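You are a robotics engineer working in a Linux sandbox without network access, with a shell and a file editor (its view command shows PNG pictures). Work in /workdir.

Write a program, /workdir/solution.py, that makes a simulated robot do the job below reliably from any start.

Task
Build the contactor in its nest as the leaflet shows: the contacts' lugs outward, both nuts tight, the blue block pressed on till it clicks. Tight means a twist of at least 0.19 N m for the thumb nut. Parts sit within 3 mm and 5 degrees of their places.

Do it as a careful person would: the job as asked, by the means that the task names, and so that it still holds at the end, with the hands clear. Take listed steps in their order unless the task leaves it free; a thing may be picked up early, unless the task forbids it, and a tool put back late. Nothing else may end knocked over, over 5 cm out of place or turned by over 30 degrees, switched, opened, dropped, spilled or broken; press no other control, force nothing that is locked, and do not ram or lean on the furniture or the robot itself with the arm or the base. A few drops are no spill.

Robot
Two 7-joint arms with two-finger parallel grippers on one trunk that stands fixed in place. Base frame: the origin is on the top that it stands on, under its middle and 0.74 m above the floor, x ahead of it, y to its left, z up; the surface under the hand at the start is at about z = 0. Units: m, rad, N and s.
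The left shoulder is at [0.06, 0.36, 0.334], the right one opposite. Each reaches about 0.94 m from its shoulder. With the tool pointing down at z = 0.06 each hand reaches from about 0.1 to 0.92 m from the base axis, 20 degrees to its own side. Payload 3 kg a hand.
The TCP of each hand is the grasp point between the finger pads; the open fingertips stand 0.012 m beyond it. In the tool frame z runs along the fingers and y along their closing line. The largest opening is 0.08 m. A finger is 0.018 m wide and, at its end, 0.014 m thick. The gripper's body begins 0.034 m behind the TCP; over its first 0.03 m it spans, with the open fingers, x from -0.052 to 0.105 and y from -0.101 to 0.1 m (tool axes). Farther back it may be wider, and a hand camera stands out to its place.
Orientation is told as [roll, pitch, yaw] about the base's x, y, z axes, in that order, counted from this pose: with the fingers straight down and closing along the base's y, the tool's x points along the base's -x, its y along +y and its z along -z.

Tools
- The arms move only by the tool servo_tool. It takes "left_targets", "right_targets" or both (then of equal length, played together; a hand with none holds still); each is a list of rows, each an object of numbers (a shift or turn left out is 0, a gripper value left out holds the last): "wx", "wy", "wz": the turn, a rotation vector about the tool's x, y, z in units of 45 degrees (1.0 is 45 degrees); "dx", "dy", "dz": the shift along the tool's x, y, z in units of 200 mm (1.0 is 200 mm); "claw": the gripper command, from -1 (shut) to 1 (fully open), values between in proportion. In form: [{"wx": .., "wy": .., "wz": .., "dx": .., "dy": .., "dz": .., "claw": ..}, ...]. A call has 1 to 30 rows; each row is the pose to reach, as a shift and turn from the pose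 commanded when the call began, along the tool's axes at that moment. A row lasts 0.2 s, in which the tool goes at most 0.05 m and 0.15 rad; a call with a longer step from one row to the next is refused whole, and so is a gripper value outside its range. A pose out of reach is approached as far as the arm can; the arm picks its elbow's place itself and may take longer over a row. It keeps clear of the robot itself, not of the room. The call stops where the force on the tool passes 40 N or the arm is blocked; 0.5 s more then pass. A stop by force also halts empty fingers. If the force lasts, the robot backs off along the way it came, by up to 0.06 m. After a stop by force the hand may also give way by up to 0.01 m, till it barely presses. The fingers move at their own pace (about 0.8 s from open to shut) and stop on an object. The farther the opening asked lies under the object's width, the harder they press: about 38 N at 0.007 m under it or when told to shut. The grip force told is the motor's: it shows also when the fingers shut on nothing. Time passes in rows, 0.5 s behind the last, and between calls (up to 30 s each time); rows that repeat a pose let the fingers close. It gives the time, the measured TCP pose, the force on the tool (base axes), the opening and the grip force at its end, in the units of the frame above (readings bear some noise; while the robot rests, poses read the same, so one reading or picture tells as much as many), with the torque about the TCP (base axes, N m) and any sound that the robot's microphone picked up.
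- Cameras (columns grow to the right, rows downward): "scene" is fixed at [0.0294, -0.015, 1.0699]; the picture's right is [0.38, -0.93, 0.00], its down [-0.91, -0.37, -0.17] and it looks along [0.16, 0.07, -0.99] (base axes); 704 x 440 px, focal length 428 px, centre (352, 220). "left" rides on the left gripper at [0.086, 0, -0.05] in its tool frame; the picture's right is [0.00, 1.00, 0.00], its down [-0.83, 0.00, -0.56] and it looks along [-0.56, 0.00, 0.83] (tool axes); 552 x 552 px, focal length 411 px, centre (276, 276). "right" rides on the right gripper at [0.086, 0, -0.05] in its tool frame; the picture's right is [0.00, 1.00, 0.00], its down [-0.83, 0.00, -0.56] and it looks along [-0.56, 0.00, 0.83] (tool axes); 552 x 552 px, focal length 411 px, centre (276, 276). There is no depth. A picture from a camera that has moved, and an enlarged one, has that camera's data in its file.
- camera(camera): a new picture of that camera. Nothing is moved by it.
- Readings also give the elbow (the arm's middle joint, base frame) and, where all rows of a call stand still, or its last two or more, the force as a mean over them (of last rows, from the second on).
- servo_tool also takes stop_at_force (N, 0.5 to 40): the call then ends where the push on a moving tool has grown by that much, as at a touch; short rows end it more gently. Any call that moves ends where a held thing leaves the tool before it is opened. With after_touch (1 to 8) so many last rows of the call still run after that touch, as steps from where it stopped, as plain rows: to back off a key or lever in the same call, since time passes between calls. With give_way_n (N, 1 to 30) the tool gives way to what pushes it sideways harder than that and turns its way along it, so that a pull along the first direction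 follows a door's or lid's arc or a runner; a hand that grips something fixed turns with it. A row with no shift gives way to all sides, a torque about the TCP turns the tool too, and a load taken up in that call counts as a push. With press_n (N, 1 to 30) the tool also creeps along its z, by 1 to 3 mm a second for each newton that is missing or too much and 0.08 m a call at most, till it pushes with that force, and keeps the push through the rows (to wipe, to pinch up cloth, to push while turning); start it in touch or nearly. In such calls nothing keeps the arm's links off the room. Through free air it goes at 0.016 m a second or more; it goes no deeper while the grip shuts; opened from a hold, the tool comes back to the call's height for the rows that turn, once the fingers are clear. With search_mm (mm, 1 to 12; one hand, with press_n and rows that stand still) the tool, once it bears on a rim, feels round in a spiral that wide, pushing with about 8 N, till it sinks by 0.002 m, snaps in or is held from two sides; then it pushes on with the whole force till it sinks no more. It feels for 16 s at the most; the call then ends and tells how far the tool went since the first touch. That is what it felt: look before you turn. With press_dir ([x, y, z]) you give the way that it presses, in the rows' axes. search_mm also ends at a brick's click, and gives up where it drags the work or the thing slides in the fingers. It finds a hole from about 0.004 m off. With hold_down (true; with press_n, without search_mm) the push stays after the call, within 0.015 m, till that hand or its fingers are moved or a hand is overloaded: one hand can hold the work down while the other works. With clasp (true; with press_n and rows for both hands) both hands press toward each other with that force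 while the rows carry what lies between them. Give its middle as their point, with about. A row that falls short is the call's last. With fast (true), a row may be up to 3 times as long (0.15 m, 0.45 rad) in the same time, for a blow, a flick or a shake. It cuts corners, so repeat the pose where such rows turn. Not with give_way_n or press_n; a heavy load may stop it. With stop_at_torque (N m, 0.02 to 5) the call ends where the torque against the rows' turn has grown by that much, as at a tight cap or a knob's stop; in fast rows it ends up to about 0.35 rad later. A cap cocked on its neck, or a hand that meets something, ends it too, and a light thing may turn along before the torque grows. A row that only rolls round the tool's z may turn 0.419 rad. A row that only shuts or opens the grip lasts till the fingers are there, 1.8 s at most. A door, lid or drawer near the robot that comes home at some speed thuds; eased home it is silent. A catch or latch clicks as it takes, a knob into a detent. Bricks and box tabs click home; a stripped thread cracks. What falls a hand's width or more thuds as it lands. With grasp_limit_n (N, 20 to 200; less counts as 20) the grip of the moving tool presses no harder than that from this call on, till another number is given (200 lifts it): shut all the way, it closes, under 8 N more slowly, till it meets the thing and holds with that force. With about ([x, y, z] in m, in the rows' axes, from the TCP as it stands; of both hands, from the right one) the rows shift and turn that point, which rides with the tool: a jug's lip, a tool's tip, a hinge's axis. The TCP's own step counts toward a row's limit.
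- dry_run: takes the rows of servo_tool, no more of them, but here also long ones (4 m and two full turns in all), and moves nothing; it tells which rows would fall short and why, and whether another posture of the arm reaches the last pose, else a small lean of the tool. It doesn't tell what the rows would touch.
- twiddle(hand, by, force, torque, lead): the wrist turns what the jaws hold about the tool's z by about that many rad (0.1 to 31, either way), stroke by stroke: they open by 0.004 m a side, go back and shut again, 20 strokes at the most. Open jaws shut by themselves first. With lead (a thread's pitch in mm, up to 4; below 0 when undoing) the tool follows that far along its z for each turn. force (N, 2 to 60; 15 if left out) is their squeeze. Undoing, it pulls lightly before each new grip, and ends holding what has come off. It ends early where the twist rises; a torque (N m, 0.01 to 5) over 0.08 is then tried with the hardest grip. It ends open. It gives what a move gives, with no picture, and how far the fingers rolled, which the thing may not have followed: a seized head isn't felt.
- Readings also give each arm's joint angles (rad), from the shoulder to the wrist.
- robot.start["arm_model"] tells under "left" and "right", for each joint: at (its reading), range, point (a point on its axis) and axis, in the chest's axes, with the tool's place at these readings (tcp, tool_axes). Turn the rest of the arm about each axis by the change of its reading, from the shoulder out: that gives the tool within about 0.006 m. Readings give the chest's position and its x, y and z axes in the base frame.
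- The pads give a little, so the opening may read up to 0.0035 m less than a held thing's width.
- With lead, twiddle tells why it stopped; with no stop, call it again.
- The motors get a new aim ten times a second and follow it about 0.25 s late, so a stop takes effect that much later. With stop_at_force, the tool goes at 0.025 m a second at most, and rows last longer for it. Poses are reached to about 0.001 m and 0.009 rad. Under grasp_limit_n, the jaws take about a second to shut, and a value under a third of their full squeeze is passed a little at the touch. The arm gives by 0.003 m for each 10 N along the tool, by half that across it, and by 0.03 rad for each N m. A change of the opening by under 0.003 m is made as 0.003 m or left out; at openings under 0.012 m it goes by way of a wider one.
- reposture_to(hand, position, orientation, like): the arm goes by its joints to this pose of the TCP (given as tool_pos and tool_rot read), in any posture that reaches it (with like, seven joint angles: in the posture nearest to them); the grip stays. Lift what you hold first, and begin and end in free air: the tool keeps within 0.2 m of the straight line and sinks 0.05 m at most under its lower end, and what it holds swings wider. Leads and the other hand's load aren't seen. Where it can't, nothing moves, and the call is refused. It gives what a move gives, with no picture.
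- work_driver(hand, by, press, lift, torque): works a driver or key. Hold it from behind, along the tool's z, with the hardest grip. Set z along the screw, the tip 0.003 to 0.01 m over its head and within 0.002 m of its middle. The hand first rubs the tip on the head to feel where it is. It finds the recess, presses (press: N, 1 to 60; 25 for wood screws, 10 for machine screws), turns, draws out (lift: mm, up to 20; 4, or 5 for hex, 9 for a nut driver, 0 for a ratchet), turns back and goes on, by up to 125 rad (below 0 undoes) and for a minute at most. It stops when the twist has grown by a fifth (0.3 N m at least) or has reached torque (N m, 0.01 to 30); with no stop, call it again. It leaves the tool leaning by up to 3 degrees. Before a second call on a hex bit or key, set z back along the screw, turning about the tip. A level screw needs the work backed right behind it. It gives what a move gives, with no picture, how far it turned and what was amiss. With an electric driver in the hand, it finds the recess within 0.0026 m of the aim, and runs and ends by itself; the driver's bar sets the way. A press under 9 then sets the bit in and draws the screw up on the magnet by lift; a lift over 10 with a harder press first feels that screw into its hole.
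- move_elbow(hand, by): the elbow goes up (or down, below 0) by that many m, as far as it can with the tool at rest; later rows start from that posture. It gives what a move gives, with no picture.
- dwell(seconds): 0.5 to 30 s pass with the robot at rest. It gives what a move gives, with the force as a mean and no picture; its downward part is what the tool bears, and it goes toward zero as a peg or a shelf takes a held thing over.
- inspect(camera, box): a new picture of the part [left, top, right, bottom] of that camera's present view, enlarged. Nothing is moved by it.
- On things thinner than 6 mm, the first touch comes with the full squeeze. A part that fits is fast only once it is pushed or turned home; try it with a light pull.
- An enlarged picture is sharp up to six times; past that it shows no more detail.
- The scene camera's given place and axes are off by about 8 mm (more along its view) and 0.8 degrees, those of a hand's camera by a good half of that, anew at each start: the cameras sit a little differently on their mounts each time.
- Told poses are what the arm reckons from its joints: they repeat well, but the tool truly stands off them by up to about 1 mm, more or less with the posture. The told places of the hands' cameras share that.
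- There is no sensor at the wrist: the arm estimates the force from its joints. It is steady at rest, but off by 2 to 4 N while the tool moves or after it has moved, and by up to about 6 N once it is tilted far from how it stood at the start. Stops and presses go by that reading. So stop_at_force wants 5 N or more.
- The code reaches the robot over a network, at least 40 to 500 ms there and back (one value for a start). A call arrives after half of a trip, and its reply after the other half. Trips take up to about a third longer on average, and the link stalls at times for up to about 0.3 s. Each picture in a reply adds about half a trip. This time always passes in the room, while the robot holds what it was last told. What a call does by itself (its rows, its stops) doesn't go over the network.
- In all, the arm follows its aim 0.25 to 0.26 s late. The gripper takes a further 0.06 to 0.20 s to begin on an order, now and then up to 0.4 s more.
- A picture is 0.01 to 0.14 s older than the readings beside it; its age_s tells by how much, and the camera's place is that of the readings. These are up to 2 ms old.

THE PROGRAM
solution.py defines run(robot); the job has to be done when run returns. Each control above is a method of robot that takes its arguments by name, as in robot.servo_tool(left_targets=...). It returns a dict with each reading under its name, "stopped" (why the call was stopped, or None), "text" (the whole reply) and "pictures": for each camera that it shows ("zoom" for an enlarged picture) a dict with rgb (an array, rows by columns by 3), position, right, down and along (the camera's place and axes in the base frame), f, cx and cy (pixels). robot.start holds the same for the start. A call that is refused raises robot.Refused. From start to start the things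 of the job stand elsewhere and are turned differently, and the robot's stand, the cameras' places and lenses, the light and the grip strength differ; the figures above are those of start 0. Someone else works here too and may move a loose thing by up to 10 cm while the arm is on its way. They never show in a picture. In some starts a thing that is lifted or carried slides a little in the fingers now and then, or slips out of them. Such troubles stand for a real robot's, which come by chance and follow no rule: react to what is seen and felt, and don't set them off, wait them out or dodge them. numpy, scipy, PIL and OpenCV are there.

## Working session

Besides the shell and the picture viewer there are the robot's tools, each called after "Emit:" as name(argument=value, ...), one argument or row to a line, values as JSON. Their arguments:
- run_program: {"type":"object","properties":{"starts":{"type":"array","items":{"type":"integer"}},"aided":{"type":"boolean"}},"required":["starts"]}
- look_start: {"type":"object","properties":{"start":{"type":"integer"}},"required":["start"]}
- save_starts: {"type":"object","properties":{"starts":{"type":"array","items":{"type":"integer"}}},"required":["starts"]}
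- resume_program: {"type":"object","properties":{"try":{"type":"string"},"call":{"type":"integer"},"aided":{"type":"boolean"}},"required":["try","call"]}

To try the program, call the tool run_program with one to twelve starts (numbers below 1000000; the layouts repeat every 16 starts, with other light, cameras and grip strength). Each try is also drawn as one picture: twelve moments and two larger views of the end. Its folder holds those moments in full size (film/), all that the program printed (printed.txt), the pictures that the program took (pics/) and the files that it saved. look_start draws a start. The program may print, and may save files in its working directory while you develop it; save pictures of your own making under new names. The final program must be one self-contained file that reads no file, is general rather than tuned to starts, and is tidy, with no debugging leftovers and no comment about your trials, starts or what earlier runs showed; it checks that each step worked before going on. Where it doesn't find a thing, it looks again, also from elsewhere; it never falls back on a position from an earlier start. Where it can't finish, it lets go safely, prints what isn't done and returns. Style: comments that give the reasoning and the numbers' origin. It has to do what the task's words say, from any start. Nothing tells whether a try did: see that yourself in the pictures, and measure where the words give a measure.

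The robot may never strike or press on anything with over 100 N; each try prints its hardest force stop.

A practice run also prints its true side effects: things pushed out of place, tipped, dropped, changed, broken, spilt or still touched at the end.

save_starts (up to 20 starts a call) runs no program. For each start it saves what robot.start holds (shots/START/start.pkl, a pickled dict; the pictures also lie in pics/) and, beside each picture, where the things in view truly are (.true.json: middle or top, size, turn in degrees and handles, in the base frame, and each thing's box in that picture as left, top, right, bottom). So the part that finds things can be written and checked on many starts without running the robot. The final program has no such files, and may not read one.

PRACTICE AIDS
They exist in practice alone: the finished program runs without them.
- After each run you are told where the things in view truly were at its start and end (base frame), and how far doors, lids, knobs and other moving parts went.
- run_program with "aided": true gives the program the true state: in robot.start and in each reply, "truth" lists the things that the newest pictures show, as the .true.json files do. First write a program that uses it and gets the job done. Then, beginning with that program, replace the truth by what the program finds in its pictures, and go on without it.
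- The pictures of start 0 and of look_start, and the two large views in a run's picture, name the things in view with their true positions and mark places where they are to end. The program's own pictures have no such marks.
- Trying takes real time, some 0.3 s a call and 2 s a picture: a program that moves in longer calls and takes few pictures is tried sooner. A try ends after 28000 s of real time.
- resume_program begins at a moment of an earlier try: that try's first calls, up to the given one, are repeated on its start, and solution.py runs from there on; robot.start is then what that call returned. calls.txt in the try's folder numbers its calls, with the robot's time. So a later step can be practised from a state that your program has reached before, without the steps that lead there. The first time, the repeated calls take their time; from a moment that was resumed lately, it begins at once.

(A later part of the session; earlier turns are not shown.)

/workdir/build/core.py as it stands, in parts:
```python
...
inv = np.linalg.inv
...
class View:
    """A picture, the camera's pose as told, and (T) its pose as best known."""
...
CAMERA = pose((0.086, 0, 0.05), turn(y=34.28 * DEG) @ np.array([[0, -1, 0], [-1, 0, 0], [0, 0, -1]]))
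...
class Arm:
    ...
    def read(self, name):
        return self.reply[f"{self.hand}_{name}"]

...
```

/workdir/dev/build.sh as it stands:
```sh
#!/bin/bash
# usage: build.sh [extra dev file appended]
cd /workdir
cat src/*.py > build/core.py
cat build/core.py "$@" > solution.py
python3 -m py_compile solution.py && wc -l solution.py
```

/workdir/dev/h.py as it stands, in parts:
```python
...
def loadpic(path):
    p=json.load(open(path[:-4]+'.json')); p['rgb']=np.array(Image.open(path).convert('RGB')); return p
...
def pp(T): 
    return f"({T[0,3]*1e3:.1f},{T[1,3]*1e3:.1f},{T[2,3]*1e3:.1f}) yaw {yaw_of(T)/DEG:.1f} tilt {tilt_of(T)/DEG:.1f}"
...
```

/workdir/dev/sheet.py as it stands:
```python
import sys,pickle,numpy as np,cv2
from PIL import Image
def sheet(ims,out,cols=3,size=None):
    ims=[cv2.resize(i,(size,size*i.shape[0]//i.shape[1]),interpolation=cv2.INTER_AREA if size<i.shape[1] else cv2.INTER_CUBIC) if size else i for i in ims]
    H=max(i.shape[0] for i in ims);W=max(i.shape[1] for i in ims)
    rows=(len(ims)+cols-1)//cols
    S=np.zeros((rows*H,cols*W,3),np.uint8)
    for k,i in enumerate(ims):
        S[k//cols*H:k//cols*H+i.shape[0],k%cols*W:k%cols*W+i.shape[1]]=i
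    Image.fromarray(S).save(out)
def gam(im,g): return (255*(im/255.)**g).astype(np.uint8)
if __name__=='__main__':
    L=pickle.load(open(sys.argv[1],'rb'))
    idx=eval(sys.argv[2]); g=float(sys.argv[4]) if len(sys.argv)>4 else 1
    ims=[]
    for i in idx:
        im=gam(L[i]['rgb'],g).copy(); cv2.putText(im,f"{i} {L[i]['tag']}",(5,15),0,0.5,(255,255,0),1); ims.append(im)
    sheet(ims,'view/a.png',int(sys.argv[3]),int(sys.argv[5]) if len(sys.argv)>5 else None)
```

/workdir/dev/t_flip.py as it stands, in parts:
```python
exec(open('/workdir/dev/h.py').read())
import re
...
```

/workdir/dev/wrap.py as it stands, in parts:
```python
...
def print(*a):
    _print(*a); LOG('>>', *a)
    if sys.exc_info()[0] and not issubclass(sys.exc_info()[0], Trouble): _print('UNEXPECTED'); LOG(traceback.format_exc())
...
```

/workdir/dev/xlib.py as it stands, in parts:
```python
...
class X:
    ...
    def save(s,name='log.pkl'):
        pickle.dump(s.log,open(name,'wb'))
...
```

```bash
cd /workdir && grep -n "gauge\|PICK\|took\|left [-0-9]\|Setback\|GROPE\|stopped: the force\|passe\|40 N" runs/068_start83/dev.log | grep -v "changed by" | cut -c1-190 | head -100; grep -h "servo_tool stopped" runs/068_start83/dev.log | grep -v "changed by" 
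```

```text
4:  46 gauge right 2.4 -0.4 7.0 -0.1 0.1 0.0 frame 301.1 -50.8 0.2 -0.0 0.0 90.3 nest -0.1 0.0 -0.0 0.0 -0.0 -0.0
6:  64 gauge left 2.3 -1.7 6.0 0.6 -0.1 -0.9 frame 301.5 -47.3 0.2 -0.0 -0.0 90.3 nest 0.0 0.0 -0.0 0.0 0.0 0.1
9:  66 PICK contact left (371,-198,0) 179d w 2.9 hand (374,-181,26) -1d tilt 15 -> MAT (400,-180,0) -90d drop None rest 0 0
11:  79    took -2.4 1.0 -0.2 0.1 0.4 -0.9 z 0.1 sup 0.61 open 2.2 pic 32
16:  90 PICK contact left (317,-190,0) 154d w 20.8 hand (323,-179,17) 64d tilt 15 -> MAT (340,-220,0) 150d drop None rest 0 0
17:  97    took -0.5 0.6 0.6 0.2 0.1 0.9 z 0.8 sup 0.73 open 20.4 pic 36
20: 108 PICK contact left (407,-106,0) -145d w 20.8 hand (401,-98,17) 125d tilt 30 -> MAT (460,-300,0) 90d drop None rest 0 0
21: 117    took -0.1 0.4 -0.1 0.6 -0.0 0.9 z 0.3 sup 0.78 open 20.2 pic 41
23: 124    [servo_tool stopped: stopped in row 1 (left hand): the force on the tool passed its limit at 40 N (the readings are from after the stop); the commanded pose is now the measured on
25: 128 PICK block left (446,-45,-0) 108d w 39.8 hand (447,-44,26) -162d tilt 15 -> MAT (420,60,0) 90d drop None rest 0 0
26: 138    took 0.4 0.6 0.7 0.0 -0.0 0.2 z 1.4 sup 0.76 open 39.2 pic 46
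30: 148 PICK coil left (518,265,-0) 5d w 42 hand (517,271,34) 95d -> (0,0,12) -90d drop 0.0 rest 0 0
31: 157    took 0.5 0.7 1.3 0.2 -0.2 -0.1 z 1.5 sup 0.75 open 41.7 pic 51
40: 167    left 0.2
43: 171 PICK spring left (324,120,0) 0d w 31.6 hand (324,120,16) 120d -> (-0,0,40) -80d drop 0.0 rest 0 0
44: 180    took -3.4 -0.7 0.5 -0.1 0.2 -0.0 z 0.5 sup 0.61 open 30.8 pic 59
54: 190    left 3.7
62: 196    left 3.8
72: 204    left 4.4
82: 212    left 4.5
92: 220    left 4.4
100: 226    left 4.5
101: 227 >> Setback: the spring stops 5 mm over its seat
105: 238 PICK spring left (417,-80,0) 30d w 31.6 hand (417,-80,16) 170d -> (0,-0,40) -100d drop 0.0 rest 0 0
106: 245    took -1.4 1.2 0.4 -0.1 0.0 -0.0 z 0.5 sup 0.61 open 31.6 pic 85
115: 255    left -0.0
118: 260 PICK carrier left (121,-28,0) 84d w 73.8 hand (121,-28,28) -6d -> MAT (160,-140,0) 60d drop None rest 0 0
119: 268    took 0.8 0.7 1.4 -0.1 -0.0 -0.0 z 2.1 sup 0.77 open 73.6 pic 92
123: 280 PICK carrier left (159,-140,0) 60d w 17.8 hand (159,-140,28) 60d -> (0,0,54) -0d drop 0.0 rest 0 0
124: 289    took 0.9 0.6 0.5 0.0 -0.1 0.2 z 2.0 sup 0.71 open 17.6 pic 97
133: 299    left -0.5
136: 303 PICK rail left (420,194,-0) 108d w 65 hand (420,194,27) 18d -> (0,30,66) 0d drop 0.0 rest 0 0
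138: 312    took 1.4 0.6 0.9 -0.1 0.3 -0.0 z 2.0 sup 0.73 open 63.8 pic 105
147: 323    left -0.1
150: 332 PICK rail right (288,271,0) 74d w 65 hand (288,271,28) -16d -> (-0,-30,66) -0d drop 0.0 rest 0 0
157: 341    took -0.1 0.2 0.4 -0.0 0.1 -0.3 z 0.9 sup 0.75 open 64.1 pic 113
168: 351    left 0.1
171: 355 PICK contact right (461,-300,0) 90d w 2.9 hand (477,-300,24) -90d -> (30,-30,76) 0d drop 0.002 rest 0 0
172: 362    took -0.3 0.2 0.2 -0.1 0.0 0.2 z 0.6 sup 0.89 open 2.2 pic 120
181: 372    left 1.6
184: 376 PICK contact right (401,-176,0) -88d w 2.9 hand (385,-176,24) -88d -> (30,30,76) 180d drop 0.002 rest 0 0
185: 383    took 0.3 0.0 1.1 0.1 -0.1 -0.1 z 0.9 sup 0.87 open 2.2 pic 127
196: 395    left 2.4
199: 399 PICK contact right (401,-261,0) -87d w 2.9 hand (384,-262,24) -87d -> (-0,30,76) 180d drop 0.002 rest 0 0
200: 406    took 1.1 0.1 1.3 0.1 0.2 0.0 z 1.0 sup 0.80 open 2.2 pic 135
209: 416    left 3.0
212: 424 PICK contact left (343,-221,0) 149d w 2.9 hand (351,-207,24) 149d -> (-30,-30,76) -0d drop 0.002 rest 0 0
213: 432    took 1.2 0.6 2.2 -0.0 0.0 0.2 z 2.6 sup 0.83 open 2.2 pic 142
222: 442    left 2.9
225: 451 PICK contact right (369,-374,0) 33d w 2.9 hand (378,-388,24) -147d -> (0,-30,76) -0d drop 0.002 rest 0 0
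226: 460    took 0.2 0.3 0.7 -0.2 0.2 0.4 z 0.8 sup 0.90 open 2.2 pic 150
237: 473    left 2.2
240: 482 PICK contact left (266,-357,0) 69d w 2.9 hand (282,-361,26) 69d tilt 15 -> MAT (360,-300,0) 150d drop None rest 0 0
249: 495    took -0.8 1.0 -0.1 0.2 0.2 -0.7 z 0.6 sup 0.62 open 2.2 pic 159
254: 506 PICK contact left (361,-301,0) 151d w 2.9 hand (369,-287,24) -29d -> (-30,30,76) 180d drop 0.002 rest 0 0
255: 516    took 1.5 1.1 1.8 -0.1 -0.2 -1.2 z 2.0 sup 0.76 open 2.2 pic 164
264: 526    left 2.4
267: 530 PICK bridge left (273,-225,0) 175d w 45.8 hand (273,-225,17) 175d -> (0,0,83) -0d drop 0.0025 rest 0 0
272: 538    took 1.2 -2.4 1.7 0.1 0.1 0.8 z 2.4 sup 0.89 open 45.4 pic 171
283: 549    left 10.8
289: 553    left 10.7
297: 559    left 10.7
305: 565    left 10.8
315: 573    left 10.4
325: 581    left 10.6
326: 582 >> Setback: the bridge stops 11 mm over its seat
331: 598 PICK bridge right (441,-142,0) 180d w 45.8 hand (441,-142,17) 180d -> (30,-0,83) 180d drop 0.0025 rest 0 0
332: 605    took 0.2 0.2 0.7 -0.0 0.1 0.1 z 0.9 sup 0.88 open 45.4 pic 195
345: 619    left 2.3
350: 627 PICK bridge left (209,-256,0) 118d w 15.8 hand (220,-250,18) 28d -> (-0,0,83) 0d drop 0.006500000000000001 rest 0 0
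358: 636    took 0.6 0.6 1.9 0.3 -0.0 0.9 z 2.5 sup 0.82 open 15.1 pic 204
370: 649    left 6.6
373: 659 PICK bridge right (215,-410,0) 100d w 15.8 hand (220,-409,21) -170d tilt 40 -> MAT (320,-300,0) 90d drop None rest 0 0
374: 667    took -0.0 0.1 -0.2 0.3 -0.1 0.2 z 0.3 sup 0.94 open 15.1 pic 212
378: 682 PICK bridge left (321,-300,0) 90d w 45.8 hand (321,-300,17) 90d -> (-30,0,83) 0d drop 0.0025 rest 0 0
383: 691    took 1.3 0.6 2.0 -0.0 -0.2 0.3 z 2.8 sup 0.98 open 45.4 pic 216
395: 704    left 2.5
398: 712 PICK chute right (118,131,0) 0d w 49.9 hand (118,131,34) -180d -> (0,0,76) 0d drop 0.0 rest 0 0
399: 721    took 0.4 0.2 0.7 -0.2 0.1 0.1 z 0.9 sup 0.87 open 49.6 pic 224
408: 732    left 0.3
411: 736 PICK nut right (431,-452,0) 0d w 24.4 hand (431,-452,18) -120d -> (58,0,108) -100d drop 0.0 rest 0 0
412: 746    took 0.5 0.2 0.4 -0.4 0.1 -0.0 z 1.1 sup 0.94 open 23.8 pic 232
422: 756    left 4.9
437: 776 PICK nut left (180,-52,0) 0d w 24.4 hand (180,-52,18) 160d -> (-58,0,108) -100d drop 0.0 rest 0 0
438: 784    took 3.4 0.5 2.5 -0.1 -0.1 0.0 z 2.2 sup 0.58 open 24.1 pic 243
448: 795    left 14.1
450: 796    GROPE 1496.4 ft hand): it sank and bears again, or is held from two sides; the comm [2.3, -2.5, 3.5] {'the left tool went since the first touch': [-0.0019, 0.0022, -0.0063]}
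464: 808    left 13.8
466: 809    GROPE 1515.1 ft hand): it sank and bears again, or is held from two sides; the comm [1.5, -1.5, 1.2] {'the left tool went since the first touch': [-0.0021, 0.0005, -0.0065]}
478: 818    left 13.9
480: 819    GROPE 1530.0 ft hand): it sank and bears again, or is held from two sides; the comm [0.6, -1.4, 1.8] {'the left tool went since the first touch': [-0.0022, 0.002, -0.0065]}
505: 850 PICK block right (420,60,0) 90d w 39.8 hand (420,60,24) 180d -> (-0,0,108) -0d drop 0.0 rest 0 0
506: 857    took 0.1 0.2 -0.0 -0.1 0.1 0.1 z 0.5 sup 0.69 open 39.5 pic 268
516: 867    left 0.7
 124    [servo_tool stopped: stopped in row 1 (left hand): the force on the tool passed its limit at 40 N (the readings are from after the stop); the commanded pose is now the measured one]
 796    [servo_tool stopped: stopped in row 3 (left hand): it sank and bears again, or is held from two sides; the comm]
 809    [servo_tool stopped: stopped in row 3 (left hand): it sank and bears again, or is held from two sides; the comm]
 819    [servo_tool stopped: stopped in row 3 (left hand): it sank and bears again, or is held from two sides; the comm]
```

```bash
cd /workdir && sed -n 20,25p runs/068_start83/dev.log | cut -c1-260; sed -n 116,128p runs/068_start83/calls.txt; grep -l "passed its limit" runs/0[4-7]*/dev.log; grep -h -B3 -A1 "passed its limit" runs/0[5-7]*/dev.log | cut -c1-150 | head -60
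```

```text
 108 PICK contact left (407,-106,0) -145d w 20.8 hand (401,-98,17) 125d tilt 30 -> MAT (460,-300,0) 90d drop None rest 0 0
 117    took -0.1 0.4 -0.1 0.6 -0.0 0.9 z 0.3 sup 0.78 open 20.2 pic 41
 121    held -0.3 0.4 -0.2 0.6 0.1 0.8 sup 0.85 open 20.2 pic 42
 124    [servo_tool stopped: stopped in row 1 (left hand): the force on the tool passed its limit at 40 N (the readings are from after the stop); the commanded pose is now the measured one]
 126 checkpoint cpu 34
 128 PICK block left (446,-45,-0) 108d w 39.8 hand (447,-44,26) -162d tilt 15 -> MAT (420,60,0) 90d drop None rest 0 0
116 211.2 s servo_tool
117 211.6 s camera
118 213.6 s servo_tool
119 214.1 s dry_run
120 219.7 s servo_tool
121 220.1 s camera
122 223.3 s servo_tool
123 225.3 s servo_tool
124 226.5 s servo_tool
125 228.7 s servo_tool
126 229.1 s camera
127 230.2 s dry_run
128 231.6 s dry_run
runs/056_start123/dev.log
runs/058_start135/dev.log
runs/058_start138/dev.log
runs/068_start83/dev.log
 104 PICK rail left (80,231,13) -176d tilt 90 w 0.0 hand (151,239,30) 173d tilt 48 -> MAT (465,311,13) -150d tilt 90 drop None rest 1 1
 107    reconsider rail rest 1 pic 49
 110    reconsider rail rest 1 pic 50
 118    [servo_tool stopped: stopped in row 17 (left hand): the force on the tool passed its limit at 40 N (the readings are from after the stop); the
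 118 >> Setback: the left arm stopped on its way: stopped in row 17 (left hand): the force on the tool passed its limit at 40 N (the readings are from
 118 RECOVER at (480,270,277) -167d tilt 48 gripping True
--
 242    [dry] row 8, 9 (row 8: the arm would meet the robot's body; short by 0.026 m and 0.0 rad; no clear po
 244 PICK spring left (144,270,0) -0d w 31.6 hand (149,266,21) 150d tilt 55 -> MAT (260,260,0) 60d drop None rest 0 0
 248    reconsider spring rest 0 pic 63
 250    [servo_tool stopped: stopped in row 2 (left hand): the force on the tool passed its limit at 40 N (the readings are from after the stop); the 
 250 >> Setback: the left arm stopped on its way: stopped in row 2 (left hand): the force on the tool passed its limit at 40 N (the readings are from 
 250 RECOVER at (149,268,49) 149d tilt 56 gripping False
--
 288 PICK spring left (144,269,0) -0d w 31.6 hand (150,267,21) 160d tilt 55 -> MAT (240,220,0) 30d drop None rest 0 0
 292    reconsider spring rest 0 pic 68
 293    [dry] row 1, 2, 3 (row 1: the arm would meet the robot's body; short by 0.009 m and 0.0 rad; another 
 295    [servo_tool stopped: stopped in row 2 (left hand): the force on the tool passed its limit at 99 N (the readings are from after the stop); the 
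 295 >> Setback: the left arm stopped on its way: stopped in row 2 (left hand): the force on the tool passed its limit at 99 N (the readings are from 
 295 RECOVER at (152,265,53) 159d tilt 56 gripping False
--
 327    [dry] row 8, 9 (row 8: the arm would meet the robot's body; short by 0.069 m and 0.0 rad; no clear po
 329 PICK spring left (144,270,0) -0d w 31.6 hand (150,266,21) 150d tilt 55 -> MAT (220,240,0) 30d drop None rest 0 0
 333    reconsider spring rest 0 pic 72
 335    [servo_tool stopped: stopped in row 2 (left hand): the force on the tool passed its limit at 40 N (the readings are from after the stop); the 
 335 >> Setback: the left arm stopped on its way: stopped in row 2 (left hand): the force on the tool passed its limit at 40 N (the readings are from 
 335 RECOVER at (151,268,50) 150d tilt 55 gripping False
--
 349 PICK spring left (144,270,0) -0d w 31.6 hand (150,268,21) 160d tilt 55 -> MAT (260,260,0) 0d drop None rest 0 0
 353    reconsider spring rest 0 pic 74
 354    [dry] row 2, 3 (row 2: the arm would meet the robot's body; short by 0.011 m and 0.0 rad; another pos
 356    [servo_tool stopped: stopped in row 2 (left hand): the force on the tool passed its limit at 40 N (the readings are from after the stop); the 
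 356 >> Setback: the left arm stopped on its way: stopped in row 2 (left hand): the force on the tool passed its limit at 40 N (the readings are from 
 356 >> NOT FINISHED no further spring could be built in
--
 570    held 0.7 0.1 -0.1 -0.2 0.5 -0.0 sup 0.83 open 49.6 pic 184
 570       off 0.6 0.2 33.0 -0.1 -0.2 0.2 frame sup 0.82 F [-1.3, -0.3, -2.0]
 570    left 33.0
 571    [servo_tool stopped: stopped in row 3 (right hand): the force on the tool passed its limit at 40 N (the readings are from after the stop); the
 571    GROPE 679.2 ght hand): the force on the tool passed its limit at 40 N (the reading [-0.7, -1.4, -0.7] {'the right tool went since the first to
 572    held 0.7 0.1 0.5 -0.2 0.4 -0.3 sup 0.78 open 49.3 pic 185
--
 108 PICK contact left (407,-106,0) -145d w 20.8 hand (401,-98,17) 125d tilt 30 -> MAT (460,-300,0) 90d drop None rest 0 0
 117    took -0.1 0.4 -0.1 0.6 -0.0 0.9 z 0.3 sup 0.78 open 20.2 pic 41
 121    held -0.3 0.4 -0.2 0.6 0.1 0.8 sup 0.85 open 20.2 pic 42
 124    [servo_tool stopped: stopped in row 1 (left hand): the force on the tool passed its limit at 40 N (the readings are from after the stop); the 
 126 checkpoint cpu 34
```

```bash
cd /workdir && dev/build.sh && awk 'length>120' solution.py; cp solution.py /tmp/solution_final6.py; rm -rf /tmp/src_070; cp -r src /tmp/src_070; md5sum solution.py; grep -n "open(\|pickle\|truth\|DEV\|start [0-9]" solution.py; sed -n 1,25p solution.py
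```

```text
2562 solution.py
b96b5c9b25835786b0400577f5add2dc  solution.py
"""Builds the contactor in its nest, in the leaflet's order.

The hand cameras do all the looking.  Every thing has a small solid model, and
the model's edges are fitted to the pictures: to find a part on the mat, to see
how it lies in the fingers, to see where its seat is, and to check that it sits.
Parts that cannot be taken straight to their seat (too near an arm's foot, the
leaflet or the frame, or too far off) are first fetched to a free spot.

Poses are 4 x 4 matrices in metres.  Models and grips are written in millimetres.
"""
import itertools
from collections import Counter, namedtuple
from contextlib import suppress
from functools import cached_property, lru_cache

import cv2
import numpy as np
from scipy.optimize import least_squares
from scipy.spatial.transform import Rotation

MM = 0.001
DEG = np.pi / 180
BOTH = (-1, 1)
inv = np.linalg.inv
norm = np.linalg.norm
```

Emit:
run_program(
  starts=[89,90,91,93,94,95,181,199,204],
)

```text
start 89: the program ran to its end; ended at 1374 s after 677 calls; force stops 0; side effects: none; picture: runs/071_start89/film.png
truly, at the start (base frame, m): magnet coil middle [0.457, -0.114, 0.014], turned -99.0 degrees; return spring middle [0.362, -0.184, 0.007], turned 97.0 degrees; contact carrier middle [0.259, 0.202, 0.02], turned -38.0 degrees; contact bridge middle [0.34, 0.06, 0.006], turned -120.0 degrees; contact bridge middle [0.305, -0.23, 0.006], turned -115.0 degrees; contact bridge middle [0.211, -0.243, 0.006], turned 21.0 degrees; terminal rail middle [0.138, 0.201, 0.011], turned 87.0 degrees; fixed contact middle [0.127, -0.032, 0.01], turned 90.0 degrees; fixed contact middle [0.172, 0.051, 0.01], turned 178.0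 degrees; fixed contact middle [0.19, -0.439, 0.01], turned 163.0 degrees; terminal rail middle [0.335, 0.329, 0.011], turned 19.0 degrees; fixed contact middle [0.356, -0.297, 0.01], turned -168.0 degrees; fixed contact middle [0.173, -0.113, 0.01], turned 16.0 degrees; fixed contact middle [0.416, 0.001, 0.01], turned -81.0 degrees; arc chute middle [0.421, 0.186, 0.02], turned -13.0 degrees; thumb nut middle [0.13, -0.144, 0.007], turned 175.0 degrees
truly, at the end (base frame, m): magnet coil middle [0.299, -0.05, 0.026], turned -180.0 degrees; return spring middle [0.3, -0.049, 0.047], turned 130.0 degrees; contact carrier middle [0.3, -0.049, 0.074], turned -90.0 degrees; contact bridge middle [0.3, -0.079, 0.089], turned -90.0 degrees; contact bridge middle [0.299, -0.049, 0.089], turned -90.0 degrees; contact bridge middle [0.299, -0.019, 0.089], turned 90.0 degrees; terminal rail middle [0.27, -0.05, 0.077], turned 90.0 degrees; fixed contact middle [0.331, -0.019, 0.085], turned 90.0 degrees; fixed contact middle [0.331, -0.049, 0.085], turned 90.0 degrees; fixed contact middle [0.269, -0.02, 0.086], turned -90.0 degrees; terminal rail middle [0.33, -0.049, 0.077], turned 90.0 degrees; fixed contact middle [0.269, -0.05, 0.086], turned -90.0 degrees; fixed contact middle [0.269, -0.08, 0.086], turned -90.0 degrees; fixed contact middle [0.331, -0.079, 0.085], turned 90.0 degrees; arc chute middle [0.299, -0.049, 0.095], turned -90.0 degrees; thumb nut middle [0.3, -0.108, 0.115], turned 108.0 degrees
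The contactor is built.

start 90: the program ran to its end; ended at 1329 s after 686 calls; force stops 0; side effects: none; picture: runs/071_start90/film.png
truly, at the start (base frame, m): magnet coil middle [0.418, 0.032, 0.014], turned -177.0 degrees; return spring middle [0.28, 0.155, 0.007], turned 118.0 degrees; contact carrier middle [0.277, 0.074, 0.02], turned -168.0 degrees; contact bridge middle [0.439, -0.238, 0.006], turned 51.0 degrees; contact bridge middle [0.429, -0.122, 0.006], turned 136.0 degrees; contact bridge middle [0.279, -0.232, 0.006], turned -65.0 degrees; terminal rail middle [0.227, 0.29, 0.011], turned -63.0 degrees; fixed contact middle [0.212, -0.176, 0.01], turned 23.0 degrees; fixed contact middle [0.397, -0.409, 0.01], turned -54.0 degrees; terminal rail middle [0.432, 0.158, 0.011], turned -75.0 degrees; fixed contact middle [0.337, -0.235, 0.01], turned -27.0 degrees; fixed contact middle [0.445, -0.022, 0.01], turned -91.0 degrees; fixed contact middle [0.376, -0.158, 0.01], turned 171.0 degrees; arc chute middle [0.144, 0.16, 0.02], turned 166.0 degrees; thumb nut middle [0.302, -0.379, 0.007], turned 162.0 degrees; thumb nut middle [0.403, -0.329, 0.007], turned -61.0 degrees
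truly, at the end (base frame, m): contact bridge middle [0.3, -0.079, 0.089], turned 89.0 degrees; contact bridge middle [0.301, -0.019, 0.089], turned 90.0 degrees; contact bridge middle [0.3, -0.049, 0.089], turned -91.0 degrees; terminal rail middle [0.269, -0.049, 0.077], turned 90.0 degrees; fixed contact middle [0.268, -0.079, 0.086], turned -90.0 degrees; fixed contact middle [0.33, -0.079, 0.085], turned 90.0 degrees; fixed contact middle [0.331, -0.019, 0.085], turned 90.0 degrees; terminal rail middle [0.33, -0.05, 0.077], turned -90.0 degrees; fixed contact middle [0.268, -0.049, 0.086], turned -91.0 degrees; fixed contact middle [0.269, -0.019, 0.086], turned -91.0 degrees; fixed contact middle [0.331, -0.049, 0.085], turned 89.0 degrees; arc chute middle [0.3, -0.05, 0.095], turned 90.0 degrees; thumb nut middle [0.3, -0.108, 0.115], turned 112.0 degrees; thumb nut middle [0.3, 0.008, 0.115], turned -117.0 degrees; auxiliary block middle [0.3, -0.05, 0.121], turned 89.0 degrees
The contactor is built.

start 91: the program ran to its end; ended at 1369 s after 729 calls; force stops 0; side effects: none; picture: runs/071_start91/film.png
truly, at the start (base frame, m): magnet coil middle [0.476, 0.292, 0.014], turned 36.0 degrees; return spring middle [0.397, -0.068, 0.007], turned -177.0 degrees; contact carrier middle [0.391, 0.334, 0.02], turned 71.0 degrees; contact bridge middle [0.213, -0.179, 0.006], turned -129.0 degrees; contact bridge middle [0.207, -0.283, 0.006], turned 57.0 degrees; contact bridge middle [0.298, -0.263, 0.006], turned -151.0 degrees; terminal rail middle [0.267, 0.204, 0.011], turned 67.0 degrees; fixed contact middle [0.399, -0.379, 0.01], turned 137.0 degrees; fixed contact middle [0.438, -0.278, 0.01], turned 97.0 degrees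; fixed contact middle [0.113, 0.035, 0.01], turned -104.0 degrees; terminal rail middle [0.076, 0.225, 0.011], turned 6.0 degrees; fixed contact middle [0.125, -0.042, 0.01], turned 26.0 degrees; fixed contact middle [0.274, -0.192, 0.01], turned -162.0 degrees; fixed contact middle [0.17, -0.031, 0.01], turned -177.0 degrees; arc chute middle [0.39, 0.109, 0.02], turned -123.0 degrees; thumb nut middle [0.256, -0.448, 0.007], turned 113.0 degrees
truly, at the end (base frame, m): contact bridge middle [0.25, 0.001, 0.089], turned -90.0 degrees; terminal rail middle [0.28, 0.0, 0.077], turned 90.0 degrees; fixed contact middle [0.281, 0.0, 0.086], turned 90.0 degrees; fixed contact middle [0.281, 0.031, 0.086], turned 89.0 degrees; fixed contact middle [0.22, -0.03, 0.085], turned -90.0 degrees; terminal rail middle [0.221, 0.0, 0.077], turned 90.0 degrees; fixed contact middle [0.22, 0.001, 0.085], turned -90.0 degrees; fixed contact middle [0.219, 0.03, 0.085], turned -90.0 degrees; fixed contact middle [0.282, -0.03, 0.086], turned 90.0 degrees; arc chute middle [0.25, 0.0, 0.095], turned -90.0 degrees; thumb nut middle [0.25, 0.058, 0.115], turned 45.0 degrees; thumb nut middle [0.25, -0.058, 0.115], turned 25.0 degrees; auxiliary block middle [0.25, 0.0, 0.121], turned 90.0 degrees
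The contactor is built.

start 93: the program ran to its end; ended at 1348 s after 682 calls; force stops 0; side effects: none; picture: runs/071_start93/film.png
truly, at the start (base frame, m): magnet coil middle [0.253, 0.105, 0.014], turned 87.0 degrees; return spring middle [0.358, -0.195, 0.007], turned -79.0 degrees; contact carrier middle [0.097, 0.189, 0.02], turned 87.0 degrees; contact bridge middle [0.289, -0.269, 0.006], turned 112.0 degrees; contact bridge middle [0.113, -0.151, 0.006], turned -147.0 degrees; contact bridge middle [0.45, -0.435, 0.006], turned 23.0 degrees; terminal rail middle [0.435, 0.297, 0.011], turned -36.0 degrees; fixed contact middle [0.111, -0.051, 0.01], turned -71.0 degrees; fixed contact middle [0.128, 0.038, 0.01], turned 18.0 degrees; fixed contact middle [0.42, -0.14, 0.01], turned -36.0 degrees; terminal rail middle [0.205, -0.013, 0.011], turned -87.0 degrees; fixed contact middle [0.421, 0.007, 0.01], turned -106.0 degrees; fixed contact middle [0.16, -0.246, 0.01], turned 93.0 degrees; fixed contact middle [0.235, -0.433, 0.01], turned 18.0 degrees; arc chute middle [0.352, 0.151, 0.02], turned -58.0 degrees; thumb nut middle [0.22, -0.18, 0.007], turned -162.0 degrees
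truly, at the end (base frame, m): return spring middle [0.301, -0.05, 0.047], turned -88.0 degrees; contact carrier middle [0.3, -0.049, 0.074], turned 90.0 degrees; contact bridge middle [0.3, -0.079, 0.089], turned 89.0 degrees; contact bridge middle [0.301, -0.049, 0.089], turned -90.0 degrees; contact bridge middle [0.301, -0.02, 0.089], turned 90.0 degrees; terminal rail middle [0.27, -0.05, 0.077], turned -90.0 degrees; fixed contact middle [0.269, -0.08, 0.086], turned -90.0 degrees; fixed contact middle [0.33, -0.08, 0.085], turned 90.0 degrees; fixed contact middle [0.331, -0.049, 0.085], turned 91.0 degrees; terminal rail middle [0.33, -0.05, 0.077], turned -90.0 degrees; fixed contact middle [0.27, -0.05, 0.086], turned -90.0 degrees; fixed contact middle [0.331, -0.019, 0.085], turned 90.0 degrees; fixed contact middle [0.27, -0.02, 0.086], turned -90.0 degrees; arc chute middle [0.301, -0.05, 0.095], turned -90.0 degrees; thumb nut middle [0.3, -0.108, 0.115], turned 153.0 degrees; thumb nut middle [0.3, 0.008, 0.115], turned 147.0 degrees
Setback: the left arm stopped on its way: stopped in row 4 (left hand): the held thing left the tool; the commanded pose is now the measured one
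The contactor is built.

start 94: the program ran to its end; ended at 1439 s after 705 calls; force stops 0; side effects: none; picture: runs/071_start94/film.png
truly, at the start (base frame, m): magnet coil middle [0.117, 0.179, 0.014], turned 12.0 degrees; return spring middle [0.192, 0.367, 0.007], turned 1.0 degrees; contact carrier middle [0.273, 0.288, 0.02], turned 66.0 degrees; contact bridge middle [0.116, 0.012, 0.006], turned -19.0 degrees; contact bridge middle [0.2, 0.211, 0.006], turned 30.0 degrees; contact bridge middle [0.385, -0.058, 0.006], turned 20.0 degrees; terminal rail middle [0.276, 0.483, 0.011], turned 34.0 degrees; fixed contact middle [0.315, -0.12, 0.01], turned -117.0 degrees; fixed contact middle [0.404, 0.138, 0.01], turned 59.0 degrees; fixed contact middle [0.271, -0.258, 0.01], turned 0.0 degrees; terminal rail middle [0.326, 0.375, 0.011], turned 4.0 degrees; fixed contact middle [0.368, 0.251, 0.01], turned -82.0 degrees; fixed contact middle [0.385, -0.133, 0.01], turned 40.0 degrees; fixed contact middle [0.356, -0.281, 0.01], turned 66.0 degrees; arc chute middle [0.45, 0.263, 0.02], turned -95.0 degrees; thumb nut middle [0.37, -0.223, 0.007], turned -166.0 degrees
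truly, at the end (base frame, m): contact carrier middle [0.3, 0.1, 0.074], turned 90.0 degrees; contact bridge middle [0.301, 0.13, 0.089], turned -90.0 degrees; contact bridge middle [0.3, 0.101, 0.089], turned 90.0 degrees; contact bridge middle [0.3, 0.071, 0.089], turned 90.0 degrees; terminal rail middle [0.33, 0.1, 0.077], turned 90.0 degrees; fixed contact middle [0.27, 0.071, 0.085], turned -90.0 degrees; fixed contact middle [0.332, 0.131, 0.086], turned 90.0 degrees; fixed contact middle [0.27, 0.13, 0.085], turned -90.0 degrees; terminal rail middle [0.27, 0.1, 0.077], turned 90.0 degrees; fixed contact middle [0.27, 0.1, 0.085], turned -91.0 degrees; fixed contact middle [0.331, 0.071, 0.086], turned 90.0 degrees; fixed contact middle [0.332, 0.101, 0.086], turned 89.0 degrees; arc chute middle [0.3, 0.101, 0.095], turned -90.0 degrees; thumb nut middle [0.3, 0.042, 0.115], turned 124.0 degrees; thumb nut middle [0.3, 0.158, 0.115], turned -161.0 degrees; auxiliary block middle [0.3, 0.101, 0.121], turned -91.0 degrees
The contactor is built.

start 95: the program ran to its end; ended at 1510 s after 765 calls; force stops 0; side effects: none; picture: runs/071_start95/film.png
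truly, at the start (base frame, m): magnet coil middle [0.359, 0.233, 0.014], turned 73.0 degrees; return spring middle [0.506, 0.366, 0.007], turned -43.0 degrees; contact carrier middle [0.288, 0.372, 0.02], turned 83.0 degrees; contact bridge middle [0.391, 0.01, 0.006], turned -124.0 degrees; contact bridge middle [0.37, -0.076, 0.006], turned -172.0 degrees; contact bridge middle [0.114, 0.047, 0.006], turned 44.0 degrees; terminal rail middle [0.275, 0.529, 0.011], turned 146.0 degrees; fixed contact middle [0.273, -0.306, 0.01], turned 25.0 degrees; fixed contact middle [0.447, -0.077, 0.01], turned -99.0 degrees; fixed contact middle [0.201, 0.078, 0.01], turned -113.0 degrees; terminal rail middle [0.166, 0.243, 0.011], turned -74.0 degrees; fixed contact middle [0.503, -0.257, 0.01], turned -95.0 degrees; fixed contact middle [0.182, -0.148, 0.01], turned 104.0 degrees; fixed contact middle [0.438, -0.23, 0.01], turned 73.0 degrees; arc chute middle [0.45, 0.208, 0.02], turned -70.0 degrees; thumb nut middle [0.254, -0.233, 0.007], turned 53.0 degrees
truly, at the end (base frame, m): contact bridge middle [0.3, 0.131, 0.089], turned -91.0 degrees; terminal rail middle [0.331, 0.1, 0.077], turned 90.0 degrees; fixed contact middle [0.332, 0.131, 0.086], turned 90.0 degrees; fixed contact middle [0.27, 0.131, 0.085], turned -90.0 degrees; fixed contact middle [0.27, 0.101, 0.085], turned -91.0 degrees; terminal rail middle [0.271, 0.101, 0.077], turned -90.0 degrees; fixed contact middle [0.27, 0.071, 0.085], turned -90.0 degrees; fixed contact middle [0.332, 0.101, 0.086], turned 90.0 degrees; fixed contact middle [0.331, 0.071, 0.086], turned 90.0 degrees; arc chute middle [0.3, 0.101, 0.095], turned -90.0 degrees; thumb nut middle [0.3, 0.042, 0.115], turned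 -11.0 degrees; thumb nut middle [0.301, 0.158, 0.115], turned 1.0 degrees; auxiliary block middle [0.279, -0.079, 0.013], turned 60.0 degrees
Setback: the right arm stopped on its way: stopped in row 4 (right hand): the held thing left the tool; the commanded pose is now the measured one
Setback: a nut is not to be seen on its stud
Setback: the right arm fell short of its aim
Setback: the right arm fell short of its aim
Setback: a nut is not to be seen on its stud
Not finished: a nut could not be screwed tight.  Not built in: 1 x nut, 1 x block.

start 181: the program ran to its end; ended at 2102 s after 907 calls; force stops 0; side effects: none; picture: runs/071_start181/film.png
truly, at the start (base frame, m): magnet coil middle [0.279, 0.227, 0.014], turned -14.0 degrees; return spring middle [0.106, -0.236, 0.007], turned -95.0 degrees; contact carrier middle [0.111, 0.067, 0.02], turned -51.0 degrees; contact bridge middle [0.228, -0.349, 0.006], turned -150.0 degrees; contact bridge middle [0.3, -0.472, 0.006], turned 73.0 degrees; contact bridge middle [0.403, -0.252, 0.006], turned -21.0 degrees; terminal rail middle [0.173, -0.035, 0.011], turned 153.0 degrees; fixed contact middle [0.396, -0.467, 0.01], turned -98.0 degrees; fixed contact middle [0.419, -0.531, 0.01], turned -161.0 degrees; fixed contact middle [0.353, -0.135, 0.01], turned -39.0 degrees; terminal rail middle [0.29, 0.11, 0.011], turned 82.0 degrees; fixed contact middle [0.16, -0.159, 0.01], turned -177.0 degrees; fixed contact middle [0.372, -0.59, 0.01], turned -96.0 degrees; arc chute middle [0.353, -0.072, 0.02], turned -180.0 degrees; thumb nut middle [0.408, -0.323, 0.007], turned -86.0 degrees; leaflet middle [0.556, -0.175, 0.133], turned -90.0 degrees
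truly, at the end (base frame, m): contact bridge middle [0.251, -0.17, 0.089], turned 90.0 degrees; terminal rail middle [0.22, -0.2, 0.077], turned 90.0 degrees; fixed contact middle [0.219, -0.2, 0.086], turned -90.0 degrees; fixed contact middle [0.281, -0.201, 0.085], turned 90.0 degrees; fixed contact middle [0.219, -0.171, 0.086], turned -91.0 degrees; terminal rail middle [0.28, -0.201, 0.077], turned 90.0 degrees; fixed contact middle [0.281, -0.171, 0.085], turned 90.0 degrees; fixed contact middle [0.219, -0.231, 0.086], turned -91.0 degrees; fixed contact middle [0.281, -0.231, 0.085], turned 90.0 degrees; arc chute middle [0.25, -0.2, 0.095], turned -91.0 degrees; thumb nut middle [0.25, -0.258, 0.115], turned 137.0 degrees; thumb nut middle [0.25, -0.142, 0.115], turned -153.0 degrees; auxiliary block middle [0.25, -0.2, 0.121], turned -91.0 degrees
The contactor is built.

start 199: the program ran to its end; ended at 1601 s after 762 calls; force stops 0; side effects: none; picture: runs/071_start199/film.png
truly, at the start (base frame, m): magnet coil middle [0.29, 0.213, 0.014], turned 29.0 degrees; return spring middle [0.144, 0.272, 0.007], turned 133.0 degrees; contact carrier middle [0.138, 0.17, 0.02], turned 20.0 degrees; contact bridge middle [0.191, -0.173, 0.006], turned 18.0 degrees; contact bridge middle [0.459, -0.131, 0.006], turned -51.0 degrees; contact bridge middle [0.444, 0.089, 0.006], turned 93.0 degrees; terminal rail middle [0.262, 0.373, 0.011], turned -90.0 degrees; fixed contact middle [0.201, -0.01, 0.01], turned -168.0 degrees; fixed contact middle [0.507, -0.352, 0.01], turned -89.0 degrees; fixed contact middle [0.445, 0.017, 0.01], turned -165.0 degrees; terminal rail middle [0.416, 0.394, 0.011], turned -160.0 degrees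; fixed contact middle [0.387, -0.165, 0.01], turned 0.0 degrees; fixed contact middle [0.384, 0.069, 0.01], turned 1.0 degrees; fixed contact middle [0.15, 0.097, 0.01], turned 130.0 degrees; arc chute middle [0.439, 0.185, 0.02], turned -78.0 degrees; thumb nut middle [0.213, -0.102, 0.007], turned -96.0 degrees
truly, at the end (base frame, m): contact bridge middle [0.3, 0.08, 0.089], turned -90.0 degrees; terminal rail middle [0.27, 0.05, 0.077], turned -90.0 degrees; fixed contact middle [0.27, 0.08, 0.086], turned -90.0 degrees; fixed contact middle [0.269, 0.051, 0.086], turned -90.0 degrees; fixed contact middle [0.33, 0.08, 0.085], turned 90.0 degrees; terminal rail middle [0.329, 0.05, 0.077], turned -90.0 degrees; fixed contact middle [0.33, 0.05, 0.085], turned 90.0 degrees; fixed contact middle [0.269, 0.02, 0.086], turned -90.0 degrees; fixed contact middle [0.33, 0.02, 0.085], turned 89.0 degrees; arc chute middle [0.3, 0.051, 0.095], turned -90.0 degrees; thumb nut middle [0.3, 0.108, 0.115], turned -169.0 degrees; thumb nut middle [0.3, -0.008, 0.115], turned -15.0 degrees; auxiliary block middle [0.3, 0.051, 0.121], turned 90.0 degrees
The contactor is built.

start 204: the program ran to its end; ended at 1677 s after 787 calls; force stops 0; side effects: none; picture: runs/071_start204/film.png
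truly, at the start (base frame, m): magnet coil middle [0.227, 0.343, 0.014], turned -10.0 degrees; return spring middle [0.387, 0.367, 0.007], turned 37.0 degrees; contact carrier middle [0.26, 0.523, 0.02], turned -18.0 degrees; contact bridge middle [0.213, 0.064, 0.006], turned 38.0 degrees; contact bridge middle [0.374, 0.295, 0.006], turned -130.0 degrees; contact bridge middle [0.01, -0.087, 0.006], turned 167.0 degrees; terminal rail middle [0.282, 0.376, 0.011], turned -89.0 degrees; fixed contact middle [0.46, 0.02, 0.01], turned -51.0 degrees; fixed contact middle [0.177, 0.175, 0.01], turned -124.0 degrees; fixed contact middle [0.318, -0.104, 0.01], turned 69.0 degrees; terminal rail middle [0.382, 0.508, 0.011], turned 120.0 degrees; fixed contact middle [0.354, -0.16, 0.01], turned -83.0 degrees; fixed contact middle [0.138, -0.114, 0.01], turned -101.0 degrees; fixed contact middle [0.414, -0.077, 0.01], turned 153.0 degrees; arc chute middle [0.461, 0.278, 0.02], turned 92.0 degrees; thumb nut middle [0.116, -0.009, 0.007], turned -88.0 degrees
truly, at the end (base frame, m): terminal rail middle [0.27, 0.15, 0.077], turned -90.0 degrees; fixed contact middle [0.269, 0.12, 0.086], turned -89.0 degrees; fixed contact middle [0.269, 0.179, 0.086], turned -90.0 degrees; fixed contact middle [0.332, 0.15, 0.085], turned 90.0 degrees; terminal rail middle [0.33, 0.15, 0.077], turned 90.0 degrees; fixed contact middle [0.269, 0.15, 0.086], turned -89.0 degrees; fixed contact middle [0.331, 0.18, 0.085], turned 90.0 degrees; fixed contact middle [0.331, 0.12, 0.085], turned 89.0 degrees; arc chute middle [0.3, 0.151, 0.095], turned 90.0 degrees; thumb nut middle [0.3, 0.092, 0.115], turned -152.0 degrees; thumb nut middle [0.3, 0.208, 0.115], turned -140.0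 degrees; auxiliary block middle [0.3, 0.151, 0.121], turned -90.0 degrees
Setback: the spring has turned in the fingers
Setback: the right arm stopped on its way: stopped in row 8 (right hand): the held thing left the tool; the commanded pose is now the measured one
The contactor is built.
```

```bash
cd /workdir; tail -62 runs/071_start95/calls.txt | awk '{printf "%s:%s:%s  ", $1,$2,$4} END{print ""}'; python3 - <<'EOF'
exec(open('/workdir/dev/h.py').read())
fs=sorted(glob.glob('runs/071_start95/pics/*.png'),key=lambda f:int(os.path.basename(f).split('_')[0]))[-20:]
ims=[]
for f in fs:
    p=loadpic(f); im=cv2.resize(gam(p['rgb'],0.7),(380,380)); cv2.putText(im,os.path.basename(f),(5,20),0,0.6,(255,255,0),2); ims.append(im)
    v=View(p); H=v.T@inv(CAMERA); print(os.path.basename(f),pp(H))
Image.fromarray(np.vstack([np.hstack(ims[i:i+5]) for i in range(0,20,5)])).save('/tmp/n95.png')
EOF
```

```text
704:1325.7:servo_tool  705:1326.0:camera  706:1327.9:servo_tool  707:1329.8:servo_tool  708:1330.1:camera  709:1332.2:servo_tool  710:1334.1:servo_tool  711:1334.4:camera  712:1336.6:servo_tool  713:1338.5:servo_tool  714:1338.8:camera  715:1340.8:servo_tool  716:1342.6:servo_tool  717:1342.9:camera  718:1345.4:servo_tool  719:1345.7:camera  720:1359.8:servo_tool  721:1360.2:camera  722:1362.2:servo_tool  723:1362.6:camera  724:1365.7:servo_tool  725:1366.0:camera  726:1369.3:servo_tool  727:1369.6:camera  728:1372.9:servo_tool  729:1373.9:servo_tool  730:1376.0:servo_tool  731:1376.5:dry_run  732:1382.2:servo_tool  733:1384.0:servo_tool  734:1385.7:reposture_to  735:1386.2:dry_run  736:1392.9:servo_tool  737:1394.8:servo_tool  738:1395.1:camera  739:1397.6:servo_tool  740:1464.1:twiddle  741:1464.4:camera  742:1467.5:servo_tool  743:1468.5:servo_tool  744:1470.1:servo_tool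  745:1470.5:dry_run  746:1470.8:dry_run  747:1471.2:dry_run  748:1471.6:dry_run  749:1472.2:dry_run  750:1475.4:servo_tool  751:1480.5:reposture_to  752:1481.0:dry_run  753:1487.6:servo_tool  754:1489.4:servo_tool  755:1489.8:camera  756:1493.0:servo_tool  757:1493.3:camera  758:1496.6:servo_tool  759:1496.9:camera  760:1500.0:servo_tool  761:1501.1:servo_tool  762:1502.5:servo_tool  763:1503.0:dry_run  764:1508.6:servo_tool  765:1510.0:reposture_to  
750_right.png (195.2,-6.8,17.5) yaw 0.1 tilt 0.1
754_right.png (301.7,156.1,152.6) yaw -9.8 tilt 0.4
756_right.png (297.3,159.3,145.8) yaw -9.7 tilt 0.4
758_right.png (298.1,159.5,140.0) yaw -9.7 tilt 0.5
760_right.png (298.1,159.7,136.7) yaw -9.8 tilt 0.5
763_right.png (296.5,161.7,136.4) yaw -9.7 tilt 0.6
766_right.png (297.3,161.6,136.6) yaw -9.7 tilt 0.6
769_right.png (298.3,158.1,139.2) yaw -9.7 tilt 0.9
772_right.png (298.5,160.2,139.0) yaw -9.7 tilt 0.8
775_right.png (298.0,158.5,140.0) yaw -9.7 tilt 0.3
777_right.png (298.3,158.7,136.6) yaw -9.7 tilt 0.3
779_right.png (301.2,157.0,125.7) yaw -9.4 tilt 0.2
781_right.png (301.2,157.0,125.7) yaw -9.4 tilt 0.2
783_right.png (300.6,157.1,125.6) yaw -49.6 tilt 0.4
785_right.png (300.8,157.3,125.3) yaw -89.5 tilt 0.5
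796_right.png (300.8,155.0,151.5) yaw -9.7 tilt 0.4
800_right.png (301.0,158.5,125.8) yaw 109.8 tilt 0.8
815_right.png (297.3,154.8,152.4) yaw -9.4 tilt 0.3
817_right.png (297.5,155.4,152.1) yaw -49.3 tilt 0.3
819_right.png (297.5,155.2,152.0) yaw -89.5 tilt 0.3
```

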